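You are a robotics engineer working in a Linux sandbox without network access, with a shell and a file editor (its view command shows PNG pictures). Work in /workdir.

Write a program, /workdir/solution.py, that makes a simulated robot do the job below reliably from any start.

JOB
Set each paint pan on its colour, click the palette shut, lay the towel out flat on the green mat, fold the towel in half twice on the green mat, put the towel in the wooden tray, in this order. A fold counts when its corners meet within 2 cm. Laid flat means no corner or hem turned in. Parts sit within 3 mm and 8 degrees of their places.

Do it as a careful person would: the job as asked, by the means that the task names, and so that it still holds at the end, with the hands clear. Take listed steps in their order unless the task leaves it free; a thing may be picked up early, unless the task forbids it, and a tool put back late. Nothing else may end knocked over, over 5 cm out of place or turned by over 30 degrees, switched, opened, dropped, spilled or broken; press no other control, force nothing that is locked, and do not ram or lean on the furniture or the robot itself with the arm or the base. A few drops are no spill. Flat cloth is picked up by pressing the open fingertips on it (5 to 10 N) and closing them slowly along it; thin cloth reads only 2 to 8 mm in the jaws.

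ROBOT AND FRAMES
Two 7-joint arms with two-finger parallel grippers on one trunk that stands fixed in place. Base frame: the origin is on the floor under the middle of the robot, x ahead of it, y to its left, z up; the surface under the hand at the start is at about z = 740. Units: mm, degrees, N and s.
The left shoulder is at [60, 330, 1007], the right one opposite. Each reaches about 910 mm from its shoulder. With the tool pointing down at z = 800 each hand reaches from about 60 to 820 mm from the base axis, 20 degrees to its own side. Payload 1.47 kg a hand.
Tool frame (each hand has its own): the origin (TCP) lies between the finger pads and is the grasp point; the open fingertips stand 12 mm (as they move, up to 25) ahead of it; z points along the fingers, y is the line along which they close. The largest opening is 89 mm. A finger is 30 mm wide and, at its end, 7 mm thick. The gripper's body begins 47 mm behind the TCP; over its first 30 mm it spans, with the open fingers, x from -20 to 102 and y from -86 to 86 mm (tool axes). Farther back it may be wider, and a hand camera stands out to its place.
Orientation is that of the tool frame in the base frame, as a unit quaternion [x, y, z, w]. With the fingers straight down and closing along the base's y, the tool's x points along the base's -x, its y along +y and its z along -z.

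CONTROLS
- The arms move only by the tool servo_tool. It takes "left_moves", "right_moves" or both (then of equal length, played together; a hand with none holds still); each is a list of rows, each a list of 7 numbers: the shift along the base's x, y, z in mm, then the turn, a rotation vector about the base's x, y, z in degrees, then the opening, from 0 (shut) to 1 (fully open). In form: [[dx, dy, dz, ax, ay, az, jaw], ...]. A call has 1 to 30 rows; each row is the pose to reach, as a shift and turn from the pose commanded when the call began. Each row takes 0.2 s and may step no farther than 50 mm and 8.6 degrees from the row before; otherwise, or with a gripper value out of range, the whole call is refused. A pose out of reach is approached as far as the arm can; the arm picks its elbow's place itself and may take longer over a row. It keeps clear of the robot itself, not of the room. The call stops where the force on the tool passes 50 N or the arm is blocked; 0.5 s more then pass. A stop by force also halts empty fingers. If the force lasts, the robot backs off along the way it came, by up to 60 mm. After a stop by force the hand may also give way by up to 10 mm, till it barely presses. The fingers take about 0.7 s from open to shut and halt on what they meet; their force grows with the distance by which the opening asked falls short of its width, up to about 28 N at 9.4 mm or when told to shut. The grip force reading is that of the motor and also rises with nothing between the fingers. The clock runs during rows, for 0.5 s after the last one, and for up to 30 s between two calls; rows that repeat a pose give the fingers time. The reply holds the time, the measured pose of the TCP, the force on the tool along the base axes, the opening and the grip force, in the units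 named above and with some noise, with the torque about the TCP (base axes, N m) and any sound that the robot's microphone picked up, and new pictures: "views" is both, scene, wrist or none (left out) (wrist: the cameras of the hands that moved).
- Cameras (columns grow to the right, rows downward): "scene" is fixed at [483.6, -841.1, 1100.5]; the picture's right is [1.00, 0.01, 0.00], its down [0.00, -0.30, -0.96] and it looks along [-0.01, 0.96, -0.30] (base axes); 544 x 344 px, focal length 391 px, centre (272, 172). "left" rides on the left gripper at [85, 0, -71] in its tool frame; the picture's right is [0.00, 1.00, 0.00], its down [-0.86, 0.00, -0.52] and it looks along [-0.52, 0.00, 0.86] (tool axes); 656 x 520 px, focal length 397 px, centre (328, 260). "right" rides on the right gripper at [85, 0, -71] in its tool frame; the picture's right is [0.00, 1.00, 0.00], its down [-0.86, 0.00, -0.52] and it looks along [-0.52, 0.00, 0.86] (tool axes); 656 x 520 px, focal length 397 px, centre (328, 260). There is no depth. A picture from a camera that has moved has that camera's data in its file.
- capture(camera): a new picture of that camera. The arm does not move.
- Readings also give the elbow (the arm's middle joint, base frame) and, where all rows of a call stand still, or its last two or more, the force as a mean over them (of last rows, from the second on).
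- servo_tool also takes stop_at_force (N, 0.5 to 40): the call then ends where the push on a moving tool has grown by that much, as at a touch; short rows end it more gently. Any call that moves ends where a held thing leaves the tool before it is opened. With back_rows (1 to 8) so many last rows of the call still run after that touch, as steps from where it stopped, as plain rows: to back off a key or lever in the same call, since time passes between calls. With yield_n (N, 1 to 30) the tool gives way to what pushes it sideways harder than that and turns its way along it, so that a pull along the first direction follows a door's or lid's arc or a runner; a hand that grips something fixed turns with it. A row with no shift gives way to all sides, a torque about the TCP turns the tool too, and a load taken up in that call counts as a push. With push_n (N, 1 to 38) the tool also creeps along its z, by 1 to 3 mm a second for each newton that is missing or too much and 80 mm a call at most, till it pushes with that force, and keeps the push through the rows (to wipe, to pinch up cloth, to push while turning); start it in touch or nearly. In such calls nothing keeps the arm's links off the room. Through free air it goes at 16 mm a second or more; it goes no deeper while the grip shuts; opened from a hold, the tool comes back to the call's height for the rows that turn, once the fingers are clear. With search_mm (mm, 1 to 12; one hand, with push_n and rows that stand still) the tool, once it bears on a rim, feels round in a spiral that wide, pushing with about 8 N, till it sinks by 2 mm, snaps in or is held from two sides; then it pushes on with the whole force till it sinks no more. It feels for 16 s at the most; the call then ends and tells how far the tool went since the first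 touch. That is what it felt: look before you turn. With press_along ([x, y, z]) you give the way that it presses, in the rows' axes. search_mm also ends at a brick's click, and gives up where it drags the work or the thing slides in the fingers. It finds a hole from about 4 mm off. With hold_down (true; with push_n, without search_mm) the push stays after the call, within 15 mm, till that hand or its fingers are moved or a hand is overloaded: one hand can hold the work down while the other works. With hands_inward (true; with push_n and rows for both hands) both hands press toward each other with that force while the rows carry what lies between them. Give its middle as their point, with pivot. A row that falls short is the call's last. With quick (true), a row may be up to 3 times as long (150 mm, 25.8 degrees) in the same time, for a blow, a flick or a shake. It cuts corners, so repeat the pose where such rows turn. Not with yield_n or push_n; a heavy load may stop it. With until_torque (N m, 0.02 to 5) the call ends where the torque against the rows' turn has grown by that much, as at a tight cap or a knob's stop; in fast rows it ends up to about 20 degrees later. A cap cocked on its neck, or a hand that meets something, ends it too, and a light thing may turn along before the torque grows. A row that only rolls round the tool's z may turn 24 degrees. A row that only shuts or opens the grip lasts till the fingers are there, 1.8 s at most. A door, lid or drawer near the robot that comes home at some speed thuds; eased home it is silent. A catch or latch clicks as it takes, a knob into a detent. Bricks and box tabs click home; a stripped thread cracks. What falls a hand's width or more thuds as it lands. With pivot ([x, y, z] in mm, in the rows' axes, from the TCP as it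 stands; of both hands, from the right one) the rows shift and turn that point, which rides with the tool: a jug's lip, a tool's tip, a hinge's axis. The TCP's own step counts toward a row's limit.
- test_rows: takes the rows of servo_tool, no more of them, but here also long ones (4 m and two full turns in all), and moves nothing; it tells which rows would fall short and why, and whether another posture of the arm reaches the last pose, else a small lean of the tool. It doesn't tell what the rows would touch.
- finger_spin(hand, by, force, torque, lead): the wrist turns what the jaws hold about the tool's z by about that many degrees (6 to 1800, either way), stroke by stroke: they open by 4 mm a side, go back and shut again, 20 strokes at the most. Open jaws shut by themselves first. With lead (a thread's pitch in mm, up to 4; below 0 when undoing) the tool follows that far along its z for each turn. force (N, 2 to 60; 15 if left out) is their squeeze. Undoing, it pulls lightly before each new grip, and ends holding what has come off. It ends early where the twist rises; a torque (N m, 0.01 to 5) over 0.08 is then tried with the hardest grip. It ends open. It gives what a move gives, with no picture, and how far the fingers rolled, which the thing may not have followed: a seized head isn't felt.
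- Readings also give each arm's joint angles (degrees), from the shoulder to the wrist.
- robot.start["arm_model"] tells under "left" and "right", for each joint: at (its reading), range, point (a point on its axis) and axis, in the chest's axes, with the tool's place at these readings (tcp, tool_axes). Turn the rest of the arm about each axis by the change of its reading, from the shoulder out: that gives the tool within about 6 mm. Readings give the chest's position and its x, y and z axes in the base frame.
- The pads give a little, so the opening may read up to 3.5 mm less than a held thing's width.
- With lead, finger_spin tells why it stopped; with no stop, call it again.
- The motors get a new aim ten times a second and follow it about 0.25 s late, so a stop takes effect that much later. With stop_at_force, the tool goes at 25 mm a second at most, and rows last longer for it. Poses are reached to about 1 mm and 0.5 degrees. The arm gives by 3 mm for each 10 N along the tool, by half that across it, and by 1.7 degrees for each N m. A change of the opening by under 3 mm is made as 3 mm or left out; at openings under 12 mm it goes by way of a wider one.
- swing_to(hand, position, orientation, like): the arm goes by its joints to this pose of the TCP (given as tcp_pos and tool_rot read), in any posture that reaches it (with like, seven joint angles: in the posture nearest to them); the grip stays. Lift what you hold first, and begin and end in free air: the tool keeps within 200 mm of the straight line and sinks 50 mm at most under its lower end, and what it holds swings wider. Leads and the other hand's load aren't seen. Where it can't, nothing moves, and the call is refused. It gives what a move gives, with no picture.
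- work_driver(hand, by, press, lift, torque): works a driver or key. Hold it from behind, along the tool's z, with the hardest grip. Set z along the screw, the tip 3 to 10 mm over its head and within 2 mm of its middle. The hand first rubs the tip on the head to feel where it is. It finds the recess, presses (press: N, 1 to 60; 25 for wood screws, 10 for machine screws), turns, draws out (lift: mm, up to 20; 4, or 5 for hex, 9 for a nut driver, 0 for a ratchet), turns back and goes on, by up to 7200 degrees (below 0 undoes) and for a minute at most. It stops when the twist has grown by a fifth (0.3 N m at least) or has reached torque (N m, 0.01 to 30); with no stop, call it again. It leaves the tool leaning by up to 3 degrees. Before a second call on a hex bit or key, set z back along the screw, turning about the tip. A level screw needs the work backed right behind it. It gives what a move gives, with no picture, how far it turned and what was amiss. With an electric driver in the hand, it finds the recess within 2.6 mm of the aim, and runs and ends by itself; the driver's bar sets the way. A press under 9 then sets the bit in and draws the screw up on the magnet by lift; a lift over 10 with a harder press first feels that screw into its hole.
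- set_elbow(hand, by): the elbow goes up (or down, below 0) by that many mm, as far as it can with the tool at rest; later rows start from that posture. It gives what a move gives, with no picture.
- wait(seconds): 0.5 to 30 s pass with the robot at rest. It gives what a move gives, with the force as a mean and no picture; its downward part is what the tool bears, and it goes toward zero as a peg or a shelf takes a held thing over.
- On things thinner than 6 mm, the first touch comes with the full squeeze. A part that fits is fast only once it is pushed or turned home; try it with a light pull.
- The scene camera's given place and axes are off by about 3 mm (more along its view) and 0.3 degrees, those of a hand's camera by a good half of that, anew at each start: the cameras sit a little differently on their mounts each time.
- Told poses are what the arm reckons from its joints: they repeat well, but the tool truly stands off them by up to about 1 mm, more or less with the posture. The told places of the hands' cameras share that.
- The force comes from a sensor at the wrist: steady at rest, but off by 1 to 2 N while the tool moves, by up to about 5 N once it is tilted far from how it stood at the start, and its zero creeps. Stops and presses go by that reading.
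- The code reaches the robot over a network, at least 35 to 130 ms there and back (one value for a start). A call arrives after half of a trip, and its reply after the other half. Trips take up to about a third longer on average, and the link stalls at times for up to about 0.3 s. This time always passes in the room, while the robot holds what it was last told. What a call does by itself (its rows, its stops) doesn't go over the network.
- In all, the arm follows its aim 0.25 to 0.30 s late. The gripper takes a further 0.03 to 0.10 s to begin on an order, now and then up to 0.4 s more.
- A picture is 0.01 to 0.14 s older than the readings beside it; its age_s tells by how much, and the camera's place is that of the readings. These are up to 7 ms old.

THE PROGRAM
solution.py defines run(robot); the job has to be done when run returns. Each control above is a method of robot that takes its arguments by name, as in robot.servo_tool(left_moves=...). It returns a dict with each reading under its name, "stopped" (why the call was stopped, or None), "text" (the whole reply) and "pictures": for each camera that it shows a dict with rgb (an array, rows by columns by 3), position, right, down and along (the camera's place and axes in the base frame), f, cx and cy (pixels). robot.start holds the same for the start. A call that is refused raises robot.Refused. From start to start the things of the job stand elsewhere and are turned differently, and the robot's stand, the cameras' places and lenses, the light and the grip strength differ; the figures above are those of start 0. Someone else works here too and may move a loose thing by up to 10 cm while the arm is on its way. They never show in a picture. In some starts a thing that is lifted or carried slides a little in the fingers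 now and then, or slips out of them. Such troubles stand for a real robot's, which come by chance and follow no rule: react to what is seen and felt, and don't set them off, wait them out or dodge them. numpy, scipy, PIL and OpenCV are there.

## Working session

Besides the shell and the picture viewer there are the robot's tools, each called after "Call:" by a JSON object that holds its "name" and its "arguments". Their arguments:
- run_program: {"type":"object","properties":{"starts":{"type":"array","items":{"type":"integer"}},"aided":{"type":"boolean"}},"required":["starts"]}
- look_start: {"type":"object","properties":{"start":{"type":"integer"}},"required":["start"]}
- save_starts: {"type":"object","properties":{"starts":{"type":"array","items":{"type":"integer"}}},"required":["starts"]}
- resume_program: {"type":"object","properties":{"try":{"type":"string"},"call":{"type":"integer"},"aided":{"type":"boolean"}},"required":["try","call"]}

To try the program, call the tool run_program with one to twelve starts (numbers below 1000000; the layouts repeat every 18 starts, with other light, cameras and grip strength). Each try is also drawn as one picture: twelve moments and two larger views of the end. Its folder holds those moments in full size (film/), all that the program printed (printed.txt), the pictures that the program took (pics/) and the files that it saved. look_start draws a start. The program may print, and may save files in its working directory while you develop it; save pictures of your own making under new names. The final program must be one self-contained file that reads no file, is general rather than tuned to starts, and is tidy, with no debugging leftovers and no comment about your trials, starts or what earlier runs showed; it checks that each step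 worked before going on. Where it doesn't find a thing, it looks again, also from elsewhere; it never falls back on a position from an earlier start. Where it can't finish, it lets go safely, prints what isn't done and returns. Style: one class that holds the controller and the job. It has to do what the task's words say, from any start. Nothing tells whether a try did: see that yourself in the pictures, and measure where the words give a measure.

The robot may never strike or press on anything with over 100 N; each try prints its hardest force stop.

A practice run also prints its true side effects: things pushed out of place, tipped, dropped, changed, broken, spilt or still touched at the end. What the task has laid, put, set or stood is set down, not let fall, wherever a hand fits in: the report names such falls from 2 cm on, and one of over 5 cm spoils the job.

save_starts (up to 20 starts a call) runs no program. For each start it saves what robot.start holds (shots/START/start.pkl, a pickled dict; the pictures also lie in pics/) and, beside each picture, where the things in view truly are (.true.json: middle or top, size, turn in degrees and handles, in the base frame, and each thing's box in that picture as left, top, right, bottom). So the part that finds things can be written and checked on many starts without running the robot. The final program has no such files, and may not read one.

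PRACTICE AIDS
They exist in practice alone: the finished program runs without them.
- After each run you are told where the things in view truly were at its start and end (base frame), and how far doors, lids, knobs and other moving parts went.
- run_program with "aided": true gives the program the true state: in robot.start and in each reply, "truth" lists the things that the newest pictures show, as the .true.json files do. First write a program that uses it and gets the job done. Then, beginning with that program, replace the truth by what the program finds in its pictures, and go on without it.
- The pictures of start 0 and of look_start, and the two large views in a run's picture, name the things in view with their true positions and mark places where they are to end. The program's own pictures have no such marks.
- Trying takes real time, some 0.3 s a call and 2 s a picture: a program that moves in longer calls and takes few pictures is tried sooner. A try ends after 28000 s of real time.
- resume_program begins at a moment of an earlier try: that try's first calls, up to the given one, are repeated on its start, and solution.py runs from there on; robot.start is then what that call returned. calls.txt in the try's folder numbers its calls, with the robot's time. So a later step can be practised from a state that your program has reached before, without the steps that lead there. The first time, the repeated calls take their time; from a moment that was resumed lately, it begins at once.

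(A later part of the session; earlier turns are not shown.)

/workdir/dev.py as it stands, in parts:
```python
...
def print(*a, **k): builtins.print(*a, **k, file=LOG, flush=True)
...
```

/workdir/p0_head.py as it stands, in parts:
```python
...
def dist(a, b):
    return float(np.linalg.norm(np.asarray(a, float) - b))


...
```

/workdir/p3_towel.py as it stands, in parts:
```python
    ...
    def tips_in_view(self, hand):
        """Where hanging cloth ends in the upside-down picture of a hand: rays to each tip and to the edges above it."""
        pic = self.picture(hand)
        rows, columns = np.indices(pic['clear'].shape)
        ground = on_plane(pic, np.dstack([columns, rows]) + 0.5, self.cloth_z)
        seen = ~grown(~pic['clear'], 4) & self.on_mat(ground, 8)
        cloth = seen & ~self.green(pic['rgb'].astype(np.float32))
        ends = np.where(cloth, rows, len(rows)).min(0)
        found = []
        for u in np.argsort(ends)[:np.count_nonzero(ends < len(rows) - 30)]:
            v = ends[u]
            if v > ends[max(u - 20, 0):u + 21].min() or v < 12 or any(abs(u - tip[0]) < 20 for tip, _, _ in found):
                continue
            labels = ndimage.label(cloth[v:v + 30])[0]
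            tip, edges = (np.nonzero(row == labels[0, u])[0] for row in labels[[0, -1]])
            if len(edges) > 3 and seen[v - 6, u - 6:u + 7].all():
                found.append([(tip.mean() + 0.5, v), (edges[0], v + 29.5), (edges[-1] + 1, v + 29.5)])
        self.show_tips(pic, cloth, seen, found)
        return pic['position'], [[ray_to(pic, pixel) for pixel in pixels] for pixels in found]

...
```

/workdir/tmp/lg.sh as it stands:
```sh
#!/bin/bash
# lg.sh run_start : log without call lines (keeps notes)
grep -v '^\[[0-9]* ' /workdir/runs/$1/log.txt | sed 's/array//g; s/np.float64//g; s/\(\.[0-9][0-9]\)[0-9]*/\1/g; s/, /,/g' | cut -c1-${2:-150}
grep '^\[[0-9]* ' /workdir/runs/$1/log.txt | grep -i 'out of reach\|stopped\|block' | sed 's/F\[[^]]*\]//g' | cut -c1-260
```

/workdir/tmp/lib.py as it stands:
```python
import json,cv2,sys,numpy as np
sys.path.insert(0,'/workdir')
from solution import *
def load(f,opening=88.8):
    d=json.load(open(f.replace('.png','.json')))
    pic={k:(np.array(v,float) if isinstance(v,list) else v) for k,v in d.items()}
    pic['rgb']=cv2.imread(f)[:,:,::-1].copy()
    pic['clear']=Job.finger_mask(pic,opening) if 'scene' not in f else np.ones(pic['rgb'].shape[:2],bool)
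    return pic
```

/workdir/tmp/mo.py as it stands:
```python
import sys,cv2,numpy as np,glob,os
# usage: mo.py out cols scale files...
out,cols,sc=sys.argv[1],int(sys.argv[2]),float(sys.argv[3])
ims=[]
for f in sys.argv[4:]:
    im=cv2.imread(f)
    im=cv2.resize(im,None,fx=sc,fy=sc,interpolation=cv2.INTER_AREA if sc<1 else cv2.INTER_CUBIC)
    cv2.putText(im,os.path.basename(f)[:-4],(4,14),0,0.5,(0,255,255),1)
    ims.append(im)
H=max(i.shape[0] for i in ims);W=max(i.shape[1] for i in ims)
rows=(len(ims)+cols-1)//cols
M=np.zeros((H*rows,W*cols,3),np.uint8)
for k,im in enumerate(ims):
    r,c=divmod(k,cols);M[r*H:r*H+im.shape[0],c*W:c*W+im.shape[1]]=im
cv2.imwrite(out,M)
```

Call:
{"name": "run_program", "arguments": {"starts": [2,4,6,7,9,10], "aided": true}}

```text
start 2: the program ran to its end; ended at 334 s after 147 calls; force stops 0; side effects: none; picture: runs/064_start2/film.png
truly, at the start (base frame, mm): pocket palette middle [465.0, -110.0, 745.0], turned -90.0 degrees; paint pan middle [548.0, -9.0, 749.0], turned 131.0 degrees; paint pan middle [558.0, -68.0, 747.0], turned -116.0 degrees; paint pan middle [569.0, -197.0, 747.0], turned -134.0 degrees; paint pan middle [393.0, -322.0, 747.0], turned -129.0 degrees; paint pan middle [621.0, -6.0, 749.0], turned 137.0 degrees; paint pan middle [557.0, -113.0, 747.0], turned -86.0 degrees; paint pan middle [465.0, -228.0, 747.0], turned 90.0 degrees; palette lid middle [653.0, -283.0, 750.0], turned 6.0 degrees; towel middle [775.0, -122.0, 758.0], its own corners [[772.0, -89.0, 741.0], [834.0, -217.0, 742.0], [784.0, -135.0, 779.0], [722.0, 4.0, 742.0]], 25% lying open; green mat top [490.0, 305.0, 742.0], turned 90.0 degrees; cloth tray top [318.0, -150.0, 745.0], turned -90.0 degrees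; wooden tray middle [318.0, -150.0, 752.0], turned -90.0 degrees
truly, at the end (base frame, mm): pocket palette middle [465.0, -110.0, 745.0], turned -90.0 degrees; paint pan middle [548.0, -9.0, 749.0], turned 131.0 degrees; paint pan middle [558.0, -68.0, 747.0], turned -116.0 degrees; paint pan middle [569.0, -197.0, 747.0], turned -134.0 degrees; paint pan middle [393.0, -322.0, 747.0], turned -129.0 degrees; paint pan middle [619.0, -5.0, 749.0], turned 143.0 degrees; paint pan middle [557.0, -113.0, 747.0], turned -86.0 degrees; paint pan middle [465.0, -228.0, 747.0], turned 90.0 degrees; palette lid middle [653.0, -283.0, 750.0], turned 6.0 degrees; towel middle [534.0, 245.0, 743.0], its own corners [[391.0, 57.0, 743.0], [385.0, 442.0, 747.0], [681.0, 442.0, 747.0], [681.0, 45.0, 743.0]], 99% lying open; green mat top [490.0, 305.0, 742.0], turned 90.0 degrees; cloth tray top [318.0, -150.0, 745.0], turned -90.0 degrees; wooden tray middle [318.0, -150.0, 752.0], turned -90.0 degrees
18 TIP [446. 232. 799.] err [-34.  52.  27.] L 375 off -86 tw 0 [210, 143, 206, 317, 112, 395]
24 TIP [440. 240. 802.] err [-35.  49.  29.] L 366 off 87 tw 50 [213, 144, 206, 321, 113, 400]
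26 BITE left 2.0 [213, 144, 206, 321, 113, 400]
33 TRI right top right [(193, 57, 88, 366)] [241, 158, 381, 287, 223, 394]
40 TIP [440. 343. 794.] err [ -5. 123. -47.] L 494 off -14 tw 0 [78, 192, 391, 289, 242, 429]
42 BITE right 0.0 [78, 192, 391, 289, 242, 429]
48 TIP [435. 212. 835.] err [-7. 10. -2.] L 433 off -13 tw 40 [76, 182, 390, 251, 211, 428]
50 BITE right 1.6 [76, 182, 390, 251, 211, 428]
57 TRI left top right [(207, 16, 93, 244)] [255, 168, 380, 350, 212, 488]
70 TIP [450. 169. 786.] err [-6.  1. -2.] L 470 off -23 tw 0 [284, 134, 236, 373, 130, 491]
72 BITE left 1.2 [284, 134, 236, 373, 130, 491]
81 TRI right top left [(187, 12, 94, 383), (173, -6, 97, 241)] [226, 244, 384, 347, 167, 473]
90 TIP [544. 208. 806.] err [-1. -6.  3.] L 462 off -55 tw 0 [144, 251, 388, 259, 146, 463]
96 TIP [506. 238. 815.] err [ -4. -15.  13.] L 451 off 32 tw 50 [143, 252, 389, 258, 145, 464]
98 BITE right 2.0 [143, 252, 389, 258, 145, 464]
105 TRI left top right [(213, 10, 93, 256)] [273, 237, 393, 332, 159, 480]
118 TIP [425. 175. 779.] err [-6.  4. -1.] L 459 off 44 tw 0 [291, 154, 247, 350, 142, 479]
120 BITE left 1.6 [291, 154, 247, 350, 142, 479]
128 TRI right top right [(195, 8, 96, 363)] [293, 221, 375, 335, 155, 488]
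141 HEM 344.84 [294, 221, 378, 307, 165, 485]
144 sides [387. 242. 398. 214.] 80 [204, 206, 368, 395, 419, 447]
147 sides [389. 291. 399. 296.] 5 [290, 296, 385, 397, 482, 495]
147 FLAT [290, 296, 385, 397, 482, 495]

start 4: the program ran to its end; ended at 228 s after 98 calls; force stops 0; side effects: none; picture: runs/064_start4/film.png
truly, at the start (base frame, mm): pocket palette middle [471.0, -124.0, 745.0], turned -91.0 degrees; paint pan middle [542.0, -45.0, 747.0], turned -80.0 degrees; paint pan middle [534.0, -91.0, 747.0], turned -100.0 degrees; paint pan middle [532.0, -135.0, 747.0], turned -87.0 degrees; paint pan middle [559.0, -180.0, 747.0], turned -37.0 degrees; paint pan middle [628.0, -9.0, 749.0], turned 30.0 degrees; paint pan middle [602.0, -98.0, 747.0], turned -64.0 degrees; paint pan middle [612.0, -195.0, 747.0], turned 14.0 degrees; palette lid middle [548.0, -273.0, 750.0], turned -13.0 degrees; towel middle [777.0, -121.0, 758.0], its own corners [[770.0, -95.0, 741.0], [818.0, -230.0, 741.0], [799.0, -145.0, 783.0], [694.0, 4.0, 741.0]], 25% lying open; green mat top [490.0, 305.0, 742.0], turned 90.0 degrees; cloth tray top [318.0, -150.0, 745.0], turned -90.0 degrees; wooden tray middle [318.0, -150.0, 752.0], turned -90.0 degrees
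truly, at the end (base frame, mm): pocket palette middle [471.0, -124.0, 745.0], turned -91.0 degrees; paint pan middle [542.0, -45.0, 747.0], turned -80.0 degrees; paint pan middle [534.0, -91.0, 747.0], turned -100.0 degrees; paint pan middle [532.0, -135.0, 747.0], turned -87.0 degrees; paint pan middle [559.0, -180.0, 747.0], turned -37.0 degrees; paint pan middle [628.0, -9.0, 749.0], turned 30.0 degrees; paint pan middle [602.0, -98.0, 747.0], turned -64.0 degrees; paint pan middle [612.0, -195.0, 747.0], turned 14.0 degrees; palette lid middle [548.0, -273.0, 750.0], turned -13.0 degrees; towel middle [454.0, 224.0, 745.0], its own corners [[357.0, 6.0, 743.0], [366.0, 388.0, 743.0], [505.0, 437.0, 743.0], [643.0, 70.0, 743.0]], 88% lying open; green mat top [490.0, 305.0, 742.0], turned 90.0 degrees; cloth tray top [318.0, -150.0, 745.0], turned -90.0 degrees; wooden tray middle [318.0, -150.0, 752.0], turned -90.0 degrees
16 TIP [520. 248. 814.] err [-0.  4.  2.] L 415 off 62 tw 0 [208, 83, 187, 312, 112, 392]
27 TIP [540. 201. 797.] err [-3.  6.  8.] L 397 off 84 tw -50 [207, 90, 180, 303, 109, 384]
29 BITE left 2.2 [207, 90, 180, 303, 109, 384]
36 TRI right top right [(188, -4, 96, 256), (170, 9, 116, 296)] [270, 276, 287, 331, 62, 428]
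44 TIP [483. 158. 811.] err [-1.  1. -3.] L 455 off 64 tw 0 [162, 289, 359, 178, 116, 467]
49 TIP [463. 166. 819.] err [-0. -9.  6.] L 447 off 76 tw -50 [159, 289, 361, 179, 116, 467]
51 BITE right 2.5 [159, 289, 361, 179, 116, 467]
58 TRI left top right [(200, 6, 95, 257), (189, -5, 97, 340)] [272, 279, 375, 360, 123, 480]
69 TIP [412. 195. 787.] err [-39.  82.  44.] L 423 off 81 tw 0 [287, 165, 238, 370, 117, 489]
73 TIP [429. 222. 768.] err [ -7. 107.  25.] L 430 off -68 tw -50 [276, 166, 251, 383, 128, 482]
75 BITE left 2.2 [276, 166, 251, 383, 128, 482]
81 TRI right top right [(223, 20, 95, 382)] [295, 118, 389, 370, 298, 488]
92 HEM 346.355 [295, 118, 389, 370, 298, 488]
95 sides [399. 265. 393. 173.] 121 [251, 57, 377, 380, 420, 369]
98 sides [396. 303. 397. 231.] 63 [293, 147, 382, 392, 456, 422]
UNFINISHED the towel does not come to lie flat

start 6: the program ran to its end; ended at 163 s after 67 calls; force stops 0; side effects: none; picture: runs/064_start6/film.png
truly, at the start (base frame, mm): pocket palette middle [519.0, -202.0, 745.0], turned -94.0 degrees; paint pan middle [681.0, -111.0, 747.0], turned -98.0 degrees; paint pan middle [676.0, -174.0, 747.0], turned -177.0 degrees; paint pan middle [582.0, -236.0, 747.0], turned -87.0 degrees; paint pan middle [595.0, -278.0, 747.0], turned -79.0 degrees; paint pan middle [698.0, -384.0, 747.0], turned 176.0 degrees; paint pan middle [659.0, -254.0, 747.0], turned -102.0 degrees; paint pan middle [587.0, -129.0, 747.0], turned 77.0 degrees; palette lid middle [576.0, -361.0, 750.0], turned -6.0 degrees; towel middle [833.0, -211.0, 757.0], its own corners [[824.0, -201.0, 741.0], [899.0, -304.0, 741.0], [858.0, -235.0, 783.0], [747.0, -96.0, 741.0]], 25% lying open; green mat top [540.0,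 205.0, 742.0], turned 90.0 degrees; cloth tray top [368.0, -250.0, 745.0], turned -90.0 degrees; wooden tray middle [368.0, -250.0, 752.0], turned -90.0 degrees
truly, at the end (base frame, mm): pocket palette middle [519.0, -202.0, 745.0], turned -94.0 degrees; paint pan middle [681.0, -111.0, 747.0], turned -98.0 degrees; paint pan middle [675.0, -174.0, 747.0], turned -174.0 degrees; paint pan middle [582.0, -236.0, 747.0], turned -87.0 degrees; paint pan middle [595.0, -278.0, 747.0], turned -79.0 degrees; paint pan middle [698.0, -384.0, 747.0], turned 176.0 degrees; paint pan middle [659.0, -254.0, 747.0], turned -102.0 degrees; paint pan middle [587.0, -129.0, 747.0], turned 77.0 degrees; palette lid middle [576.0, -361.0, 750.0], turned -6.0 degrees; towel middle [568.0, 182.0, 743.0], its own corners [[717.0, -17.0, 743.0], [717.0, 380.0, 744.0], [424.0, 380.0, 743.0], [420.0, -14.0, 743.0]], 99% lying open; green mat top [540.0, 205.0, 742.0], turned 90.0 degrees; cloth tray top [368.0, -250.0, 745.0], turned -90.0 degrees; wooden tray middle [368.0, -250.0, 752.0], turned -90.0 degrees
16 TIP [595.  86. 790.] err [ 1. -3. -3.] L 444 off -82 tw 0 [218, 161, 202, 333, 139, 419]
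21 TIP [587. 109. 794.] err [ 3. -1. -2.] L 431 off -58 tw 50 [212, 165, 204, 329, 138, 413]
23 BITE left 1.6 [212, 165, 204, 329, 138, 413]
30 TRI right top left [(205, -8, 95, 263)] [239, 272, 219, 320, 133, 436]
41 TIP [454. 124. 821.] err [ -7. -34.  20.] L 451 off -17 tw 0 [158, 291, 358, 212, 117, 479]
43 BITE right 1.9 [158, 291, 358, 212, 117, 479]
49 TRI left top left [(210, -13, 98, 356)] [173, 297, 361, 384, 210, 483]
60 HEM 323.87 [176, 297, 352, 384, 209, 481]
64 sides [395. 226. 397. 300.] 68 [171, 279, 396, 381, 480, 408]
67 sides [397. 298. 398. 296.] 4 [297, 293, 397, 394, 493, 493]
67 FLAT [297, 293, 397, 394, 493, 493]

start 7: the program ran to its end; ended at 233 s after 100 calls; force stops 0; side effects: none; picture: runs/064_start7/film.png
truly, at the start (base frame, mm): pocket palette middle [460.0, -229.0, 745.0], turned -88.0 degrees; paint pan middle [498.0, -109.0, 747.0], turned -110.0 degrees; paint pan middle [523.0, -165.0, 747.0], turned -88.0 degrees; paint pan middle [550.0, -116.0, 747.0], turned 168.0 degrees; paint pan middle [532.0, -241.0, 747.0], turned -63.0 degrees; paint pan middle [619.0, -303.0, 747.0], turned 134.0 degrees; paint pan middle [601.0, -145.0, 747.0], turned -78.0 degrees; paint pan middle [611.0, -204.0, 747.0], turned -68.0 degrees; palette lid middle [587.0, -386.0, 750.0], turned -174.0 degrees; towel middle [759.0, -215.0, 757.0], its own corners [[764.0, -185.0, 747.0], [835.0, -317.0, 744.0], [749.0, -195.0, 770.0], [674.0, -125.0, 741.0]], 28% lying open; green mat top [490.0, 205.0, 742.0], turned 90.0 degrees; cloth tray top [318.0, -250.0, 745.0], turned -90.0 degrees; wooden tray middle [318.0, -250.0, 752.0], turned -90.0 degrees
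truly, at the end (base frame, mm): pocket palette middle [460.0, -229.0, 745.0], turned -88.0 degrees; paint pan middle [498.0, -109.0, 747.0], turned -110.0 degrees; paint pan middle [523.0, -165.0, 747.0], turned -88.0 degrees; paint pan middle [550.0, -116.0, 747.0], turned 168.0 degrees; paint pan middle [532.0, -241.0, 747.0], turned -63.0 degrees; paint pan middle [619.0, -303.0, 747.0], turned 134.0 degrees; paint pan middle [601.0, -145.0, 747.0], turned -78.0 degrees; paint pan middle [611.0, -204.0, 747.0], turned -68.0 degrees; palette lid middle [587.0, -386.0, 750.0], turned -174.0 degrees; towel middle [532.0, 192.0, 744.0], its own corners [[378.0, 14.0, 743.0], [396.0, 398.0, 744.0], [663.0, 383.0, 743.0], [668.0, -13.0, 748.0]], 96% lying open; green mat top [490.0, 205.0, 742.0], turned 90.0 degrees; cloth tray top [318.0, -250.0, 745.0], turned -90.0 degrees; wooden tray middle [318.0, -250.0, 752.0], turned -90.0 degrees
16 TIP [460. 172. 819.] err [ 6.  1. -5.] L 413 off -66 tw 0 [198, 129, 206, 297, 102, 373]
20 TIP [429. 182. 836.] err [ 2. 25.  9.] L 397 off -63 tw 50 [200, 127, 202, 294, 97, 371]
22 BITE left 2.0 [200, 127, 202, 294, 97, 371]
29 TRI right top right [(179, 13, 101, 319)] [200, 197, 293, 241, 98, 414]
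37 TIP [429. 157. 809.] err [3. 5. 0.] L 459 off -58 tw 0 [90, 218, 390, 249, 173, 465]
41 TIP [435. 100. 810.] err [4. 2. 2.] L 458 off -16 tw 50 [94, 217, 389, 251, 172, 466]
43 BITE right 1.5 [94, 217, 389, 251, 172, 466]
51 TRI left top right [(197, 11, 99, 250)] [260, 194, 383, 340, 189, 489]
66 TIP [433.  84. 786.] err [-1.  4. -1.] L 474 off 70 tw 0 [281, 145, 212, 361, 98, 487]
70 TIP [418. 123. 774.] err [-2.  3. -1.] L 481 off 31 tw -50 [279, 141, 227, 371, 113, 493]
72 BITE left 1.5 [279, 141, 227, 371, 113, 493]
81 TRI right top right [(187, 11, 95, 365), (125, -14, 106, 206)] [294, 218, 379, 358, 163, 484]
94 HEM 342.905 [293, 217, 377, 323, 163, 482]
97 sides [400. 264. 396. 189.] 105 [207, 175, 348, 393, 383, 447]
100 sides [391. 298. 401. 275.] 19 [291, 267, 384, 396, 466, 493]
UNFINISHED the towel does not come to lie flat

start 9: the program ran to its end; ended at 243 s after 104 calls; force stops 0; side effects: none; picture: runs/064_start9/film.png
truly, at the start (base frame, mm): pocket palette middle [465.0, -210.0, 745.0], turned -90.0 degrees; paint pan middle [532.0, -112.0, 747.0], turned -57.0 degrees; paint pan middle [636.0, -241.0, 747.0], turned -93.0 degrees; paint pan middle [441.0, -409.0, 747.0], turned 95.0 degrees; paint pan middle [546.0, -268.0, 747.0], turned 108.0 degrees; paint pan middle [701.0, -304.0, 747.0], turned 119.0 degrees; paint pan middle [537.0, -197.0, 747.0], turned 89.0 degrees; paint pan middle [612.0, -152.0, 747.0], turned -102.0 degrees; palette lid middle [535.0, -360.0, 750.0], turned 0.0 degrees; towel middle [780.0, -256.0, 757.0], its own corners [[777.0, -229.0, 743.0], [839.0, -365.0, 746.0], [762.0, -291.0, 763.0], [701.0, -154.0, 742.0]], 26% lying open; green mat top [490.0, 205.0, 742.0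], turned 90.0 degrees; cloth tray top [318.0, -250.0, 745.0], turned -90.0 degrees; wooden tray middle [318.0, -250.0, 752.0], turned -90.0 degrees
truly, at the end (base frame, mm): pocket palette middle [465.0, -210.0, 745.0], turned -90.0 degrees; paint pan middle [532.0, -112.0, 747.0], turned -57.0 degrees; paint pan middle [636.0, -241.0, 747.0], turned -93.0 degrees; paint pan middle [441.0, -409.0, 747.0], turned 95.0 degrees; paint pan middle [546.0, -268.0, 747.0], turned 108.0 degrees; paint pan middle [701.0, -304.0, 747.0], turned 119.0 degrees; paint pan middle [537.0, -197.0, 747.0], turned 89.0 degrees; paint pan middle [612.0, -152.0, 747.0], turned -101.0 degrees; palette lid middle [535.0, -360.0, 750.0], turned 0.0 degrees; towel middle [532.0, 184.0, 743.0], its own corners [[386.0, -3.0, 743.0], [386.0, 380.0, 743.0], [680.0, 381.0, 743.0], [675.0, -13.0, 750.0]], 98% lying open; green mat top [490.0, 205.0, 742.0], turned 90.0 degrees; cloth tray top [318.0, -250.0, 745.0], turned -90.0 degrees; wooden tray middle [318.0, -250.0, 752.0], turned -90.0 degrees
17 TIP [582. 147. 815.] err [1. 1. 1.] L 426 off 79 tw 0 [211, 131, 195, 310, 101, 394]
24 TIP [546.  61. 760.] err [ 2. -3. -2.] L 421 off -73 tw -50 [210, 121, 192, 308, 99, 392]
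26 BITE left 2.0 [210, 121, 192, 308, 99, 392]
33 TRI right top left [(204, -2, 96, 279)] [170, 282, 265, 296, 156, 417]
45 TIP [433.  68. 789.] err [ 11. -56.  46.] L 432 off 76 tw 0 [159, 291, 352, 198, 109, 471]
52 TIP [445. 181. 792.] err [-1.  1.  0.] L 476 off 58 tw -50 [159, 290, 351, 200, 106, 472]
54 BITE right 2.4 [159, 290, 351, 200, 106, 472]
64 TRI left top right [(198, 5, 96, 261), (205, -8, 97, 363)] [255, 289, 375, 356, 129, 459]
70 TIP [403. 166. 801.] err [4. 8. 2.] L 472 off 51 tw 0 [250, 165, 231, 360, 143, 462]
74 TIP [457. 217. 788.] err [ 0. -2. -4.] L 481 off -90 tw -50 [253, 175, 235, 363, 146, 466]
76 BITE left 1.6 [253, 175, 235, 363, 146, 466]
84 TRI right top right [(215, 10, 93, 376), (194, -10, 98, 251)] [270, 256, 383, 360, 151, 462]
97 HEM 347.045 [289, 256, 383, 345, 135, 468]
101 sides [398. 234. 392. 233.] 61 [219, 235, 363, 387, 432, 442]
104 sides [392. 295. 399. 296.] 5 [289, 294, 383, 394, 484, 488]
104 FLAT [289, 294, 383, 394, 484, 488]

start 10: the program ran to its end; ended at 168 s after 78 calls; force stops 0; side effects: paint towel is still touched; picture: runs/064_start10/film.png
truly, at the start (base frame, mm): pocket palette middle [465.0, -210.0, 745.0], turned -90.0 degrees; paint pan middle [563.0, -108.0, 749.0], turned 154.0 degrees; paint pan middle [625.0, -112.0, 747.0], turned 13.0 degrees; paint pan middle [493.0, -413.0, 747.0], turned -92.0 degrees; paint pan middle [555.0, -191.0, 747.0], turned 72.0 degrees; paint pan middle [614.0, -197.0, 747.0], turned 82.0 degrees; paint pan middle [585.0, -272.0, 747.0], turned -108.0 degrees; paint pan middle [529.0, -259.0, 747.0], turned 124.0 degrees; palette lid middle [537.0, -348.0, 750.0], turned -1.0 degrees; towel middle [777.0, -199.0, 759.0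], its own corners [[773.0, -164.0, 749.0], [836.0, -301.0, 741.0], [783.0, -225.0, 776.0], [680.0, -96.0, 741.0]], 25% lying open; green mat top [490.0, 205.0, 742.0], turned 90.0 degrees; cloth tray top [318.0, -250.0, 745.0], turned -90.0 degrees; wooden tray middle [318.0, -250.0, 752.0], turned -90.0 degrees
truly, at the end (base frame, mm): paint pan middle [563.0, -108.0, 749.0], turned 154.0 degrees; paint pan middle [625.0, -112.0, 747.0], turned 13.0 degrees; paint pan middle [555.0, -191.0, 747.0], turned 72.0 degrees; paint pan middle [614.0, -197.0, 747.0], turned 82.0 degrees; paint pan middle [585.0, -272.0, 747.0], turned -108.0 degrees; palette lid middle [537.0, -348.0, 750.0], turned -1.0 degrees; towel middle [474.0, 113.0, 1008.0], its own corners [[495.0, 207.0, 968.0], [449.0, 59.0, 783.0], [496.0, 192.0, 908.0], [494.0, 134.0, 1239.0]], 14% lying open; green mat top [490.0, 205.0, 742.0], turned 90.0 degrees; fabric stamp middle [242.0, 565.0, 766.0], turned -76.0 degrees; folded t-shirt middle [510.0, 662.0, 771.0], turned -89.0 degrees; stamp holder middle [325.0, 665.0, 750.0], turned -90.0 degrees
26 TIP [479. 101. 797.] err [ 0.  2. -1.] L 314 off 31 tw 0 [217, 176, 128, 113, 117, 278]
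28 BITE left 2.1 [217, 176, 128, 113, 117, 278]
33 TRI right top right [(184, 31, 107, 274), (175, -43, 111, 223)] [206, 146, 228, 107, 169, 246]
41 TIP [454. 160. 802.] err [-7.  6. -2.] L 465 off -62 tw 0 [124, 258, 387, 220, 155, 471]
46 TIP [438. 128. 799.] err [-16.   5.  -5.] L 468 off -32 tw 50 [125, 257, 387, 221, 156, 471]
48 BITE right 2.1 [125, 257, 387, 221, 156, 471]
55 TRI left top right [(196, 8, 98, 246), (134, -18, 117, 310)] [253, 244, 385, 318, 145, 468]
UNFINISHED the lowest corner of the towel is not to be seen
```

```bash
cd /workdir; python3 tmp/mo.py tmp/m.png 5 0.46 $(for s in 2 4 6 7 9; do ls runs/064_start$s/v*.png | sort -t_ -k3 -n | tail -n 4 | head -n 1; done) $(for s in 2 4 6 7 9; do ls runs/064_start$s/v*.png | sort -t_ -k3 -n | tail -n 2 | head -n 1; done) $(for s in 2 4 6 7 9; do ls runs/064_start$s/v*.png | sort -t_ -k3 -n | tail -n 1; done) $(ls runs/064_start10/t*_[5-7]?.png | head -n 10); tmp/lg.sh 064_start10 200 | grep -v 'NOTE\|stretch' | tail -n 14; tmp/lg.sh 064_start10 | grep PINCH
```

```text
    TOWEL [[498,207,923],[447,56,743],[505,189,863],[495,133,1195]] 0.13 1208.0 [282,188,240,337,63,461]
stereo []
    TOWEL [[495,208,923],[447,56,743],[505,189,864],[494,134,1195]] 0.14 1208.0 [282,189,240,336,63,461]
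stereo [[([442.0,43.0,730.0],0.9),([389.0,60.0,781.0],9.9),([489.0,69.0,776.0],8.7)]]
    TOWEL [[495,206,973],[448,57,788],[497,192,913],[494,133,1244]] 0.13 1258.0 [281,190,242,336,62,465]
stereo []
    TOWEL [[496,207,973],[450,57,787],[501,191,913],[494,133,1244]] 0.14 1258.0 [281,191,243,336,62,465]
stereo []
    TOWEL [[497,207,918],[450,55,743],[509,186,859],[494,133,1190]] 0.13 1203.0 [282,185,237,336,64,456]
stereo []
    TOWEL [[495,208,918],[450,54,743],[506,188,859],[494,134,1190]] 0.14 1203.0 [282,186,237,336,63,456]
stereo [[([439.0,18.0,712.0],0.3),([386.0,126.0,818.0],9.0),([494.0,73.0,776.0],9.9)]]
    TOWEL [[494,207,968],[449,58,783],[494,193,907],[494,134,1239]] 0.13 1253.0 [281,189,242,337,63,464]
stereo []
PINCH 46 [('right',4.0)]
```

View /workdir/tmp/m.png

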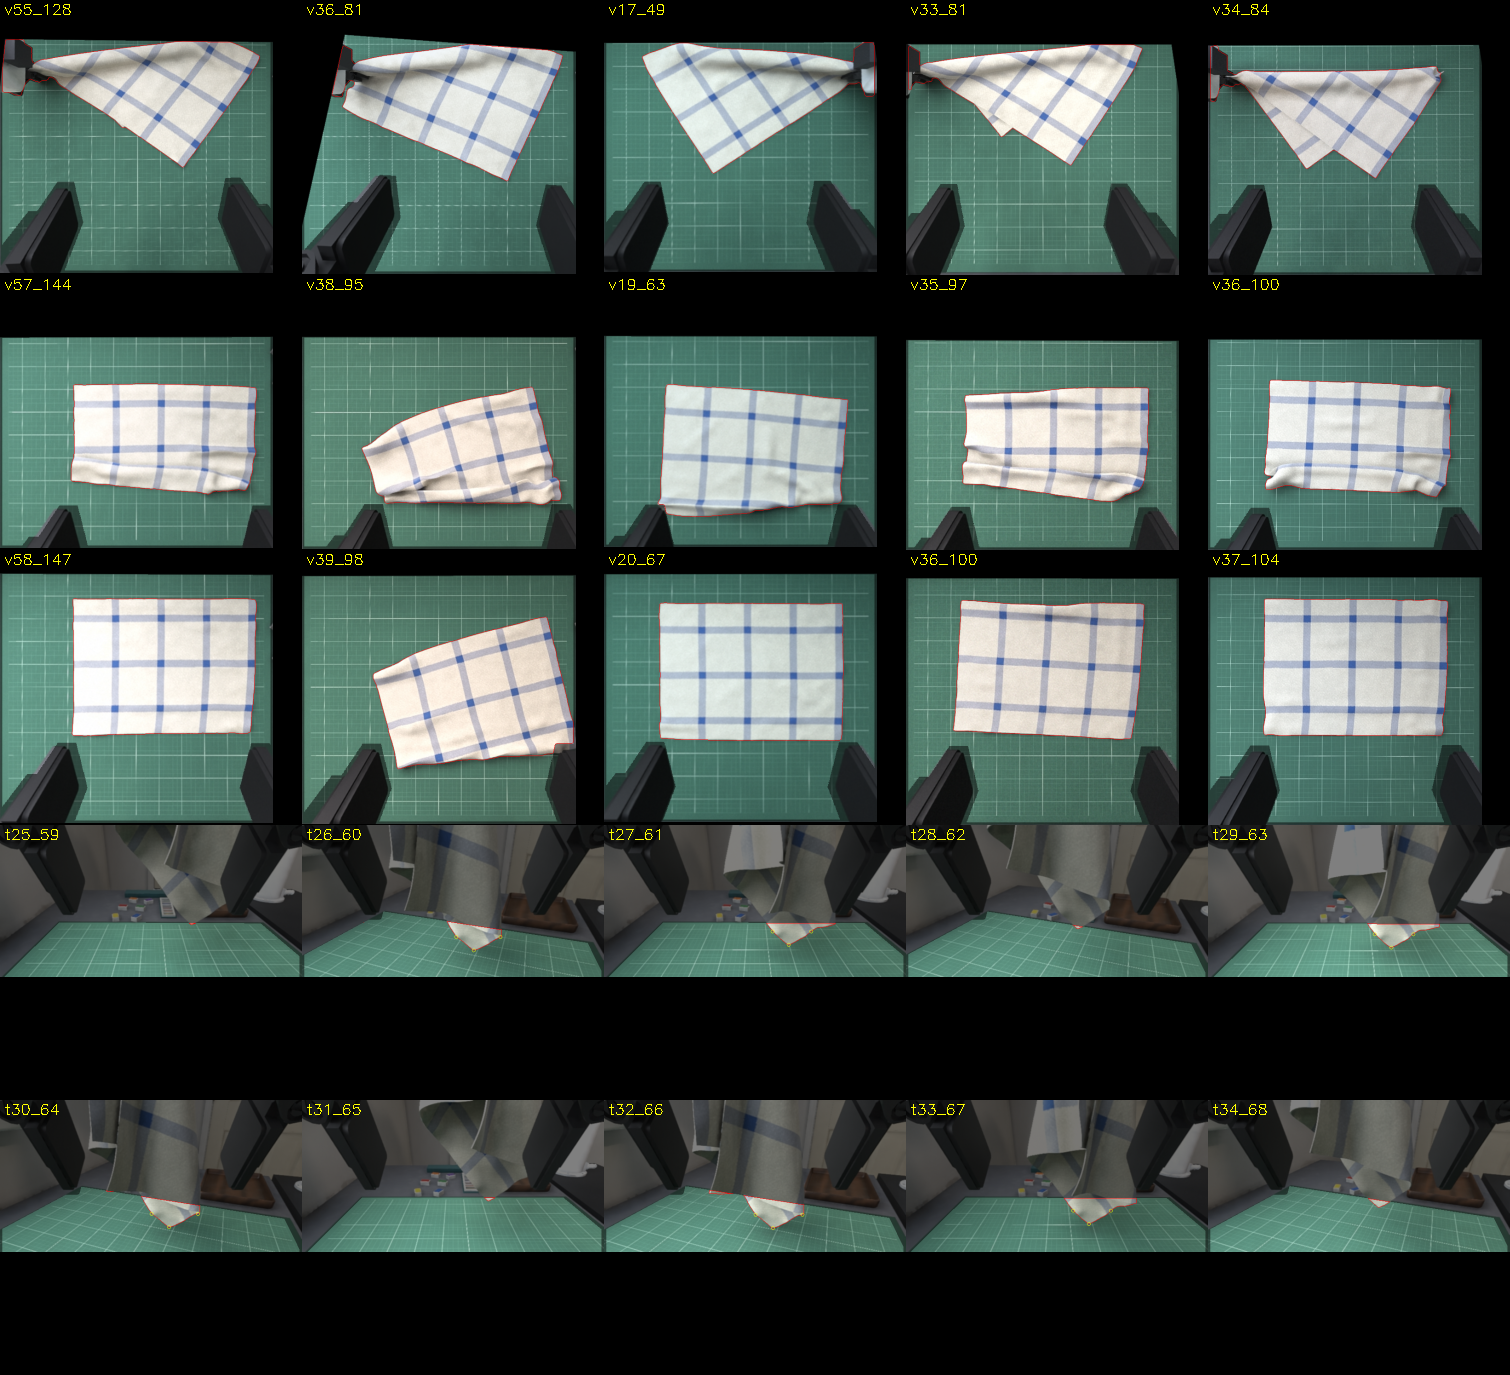

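```bash
cd /workdir && python3 tmp/mo.py tmp/m.png 4 0.52 runs/064_start4/t*_6[3-9].png runs/064_start4/t*_7[23].png runs/064_start2/t*_1[78].png runs/064_start2/t*_2[34].png runs/064_start2/t*_39.png runs/064_start2/t*_40.png runs/064_start9/t*_4[45].png runs/064_start6/t*_4[01].png;  sed -n '/^\[62 /,/^\[70 /p' runs/064_start4/log.txt | grep -v '^\[' | sed 's/\.0//g' | cut -c1-130
```

```text
    TOWEL [[460, 255, 995], [474, 118, 799], [509, 247, 908], [494, 221, 1278]] 0.16 1278 [287, 172, 240, 371, 100, 490]
stereo []
    TOWEL [[454, 255, 941], [456, 109, 746], [516, 231, 853], [493, 221, 1223]] 0.16 1223 [287, 173, 244, 371, 110, 491]
stereo []
    TOWEL [[450, 249, 942], [459, 119, 744], [520, 222, 854], [493, 221, 1223]] 0.16 1223 [286, 163, 237, 370, 116, 491]
stereo [[([445, 86, 720], 2), ([399, 204, 827], 5.8), ([487, 215, 816], 9.7)], [([433, 121, 746], 0.1), ([399, 203, 828], 3.6), ([
    TOWEL [[450, 252, 991], [451, 125, 793], [522, 211, 904], [494, 221, 1273]] 0.16 1273 [287, 157, 235, 370, 120, 491]
stereo []
    TOWEL [[451, 253, 936], [451, 113, 743], [524, 208, 849], [493, 221, 1218]] 0.16 1218 [287, 160, 238, 371, 122, 489]
stereo []
    TOWEL [[452, 252, 936], [451, 113, 743], [522, 216, 849], [493, 221, 1218]] 0.16 1218 [287, 164, 238, 370, 117, 489]
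stereo [[([411, 202, 791], 1.1), ([404, 209, 822], 0.8), ([480, 228, 817], 15.3)], [([419, 177, 774], 4.5), ([404, 209, 823], 2.3)
    TOWEL [[450, 253, 937], [451, 113, 743], [522, 215, 849], [493, 221, 1219]] 0.16 1219 [287, 163, 239, 371, 120, 490]
stereo [[([408, 210, 797], 1.2), ([404, 211, 824], 1.2), ([480, 228, 817], 15.6)], [([413, 196, 788], 3), ([404, 211, 824], 2), ([
    TOWEL [[452, 253, 936], [451, 113, 743], [522, 218, 849], [493, 221, 1218]] 0.16 1218 [287, 165, 238, 370, 117, 489]
stereo [[([408, 208, 795], 0.9), ([403, 210, 823], 1), ([480, 228, 818], 15.3)], [([412, 194, 786], 2.7), ([403, 209, 824], 1.8), 
NOTE 69 TIP [412. 195. 787.] err [-39.  82.  44.] L 423 off 81 tw 0 [287, 165, 238, 370, 117, 489]
```

View /workdir/tmp/m.png

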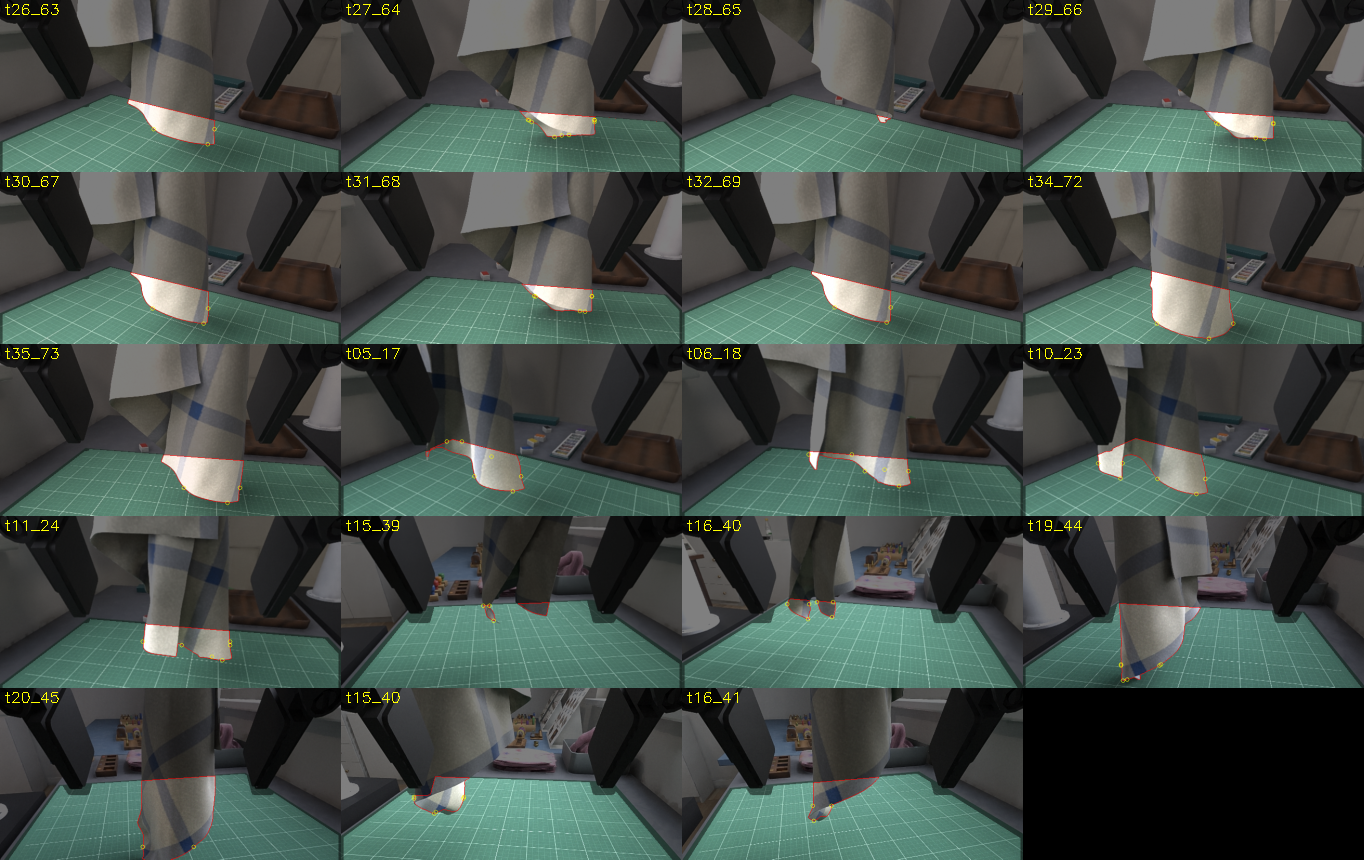

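```bash
cd /workdir && cat > tmp/dif.py <<'E'
import sys; sys.path.insert(0,'tmp')
from lib import *
import glob
out=[]
for run in ('064_start4','064_start10','064_start9','064_start2','064_start7','064_start6'):
    pics=[]
    for f in sorted(glob.glob(f'runs/{run}/pics/*.json')):
        if 'true' in f or 'scene' in f: continue
        d=json.load(open(f))
        if 940<d['position'][2]<990 and d['down'][2]>0: pics.append((f.replace('.json','.png'),np.array(d['position'])))
    best={}
    for i,(f,p) in enumerate(pics):
        for g,q in pics[i+1:i+5]:
            if dist(p,q)<1.5:
                a,b=(cv2.imread(x).astype(np.float32) for x in (f,g))
                s=(abs(a-b).max(2)>25)[:330].mean()
                h='left' if 'left' in f else 'right'
                if h not in best or s>best[h][0]: best[h]=(s,f,g,dist(p,q))
    for h,(s,f,g,e) in best.items():
        a,b=(np.log(cv2.GaussianBlur(cv2.imread(x).astype(np.float32),(0,0),1.2)+8) for x in (f,g))
        d=a-b; m=np.median(d.reshape(-1,3),0); d-=m
        print(f,g,round(e,2),m.round(2))
        im=np.hstack([np.exp(a)-8,np.exp(b)-8,np.clip(128+400*d,0,255)])
        out.append(cv2.resize(np.hstack([x[::-1,::-1][:330] for x in np.split(im,3,1)]),None,fx=0.36,fy=0.36,interpolation=cv2.INTER_AREA))
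out=out[:len(out)//2*2]
cv2.imwrite('tmp/m.png',np.vstack([np.hstack(out[i:i+2]) for i in range(0,len(out),2)]))
E
python3 tmp/dif.py
```

```text
runs/064_start4/pics/030_left.png runs/064_start4/pics/033_left.png 0.51 [-0.18 -0.18 -0.18]
runs/064_start4/pics/057_right.png runs/064_start4/pics/063_right.png 0.55 [0.04 0.04 0.04]
runs/064_start10/pics/085_left.png runs/064_start10/pics/090_left.png 0.51 [0.19 0.19 0.2 ]
runs/064_start10/pics/056_right.png runs/064_start10/pics/061_right.png 0.54 [-0.07 -0.07 -0.07]
runs/064_start9/pics/092_left.png runs/064_start9/pics/097_left.png 0.41 [0.13 0.13 0.14]
runs/064_start9/pics/053_right.png runs/064_start9/pics/058_right.png 1.02 [0.09 0.09 0.09]
runs/064_start2/pics/139_left.png runs/064_start2/pics/144_left.png 0.68 [0.08 0.08 0.08]
runs/064_start2/pics/120_right.png runs/064_start2/pics/122_right.png 0.68 [-0.17 -0.17 -0.17]
runs/064_start7/pics/080_left.png runs/064_start7/pics/082_left.png 1.37 [-0.17 -0.17 -0.17]
runs/064_start7/pics/048_right.png runs/064_start7/pics/053_right.png 0.89 [-0.15 -0.15 -0.15]
runs/064_start6/pics/020_left.png runs/064_start6/pics/025_left.png 1.15 [0.03 0.03 0.03]
runs/064_start6/pics/050_right.png runs/064_start6/pics/052_right.png 0.73 [0.06 0.06 0.06][ WARN:0@8.487] global loadsave.cpp:1063 imwrite_ Unsupported depth image for selected encoder is fallbacked to CV_8U.
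```

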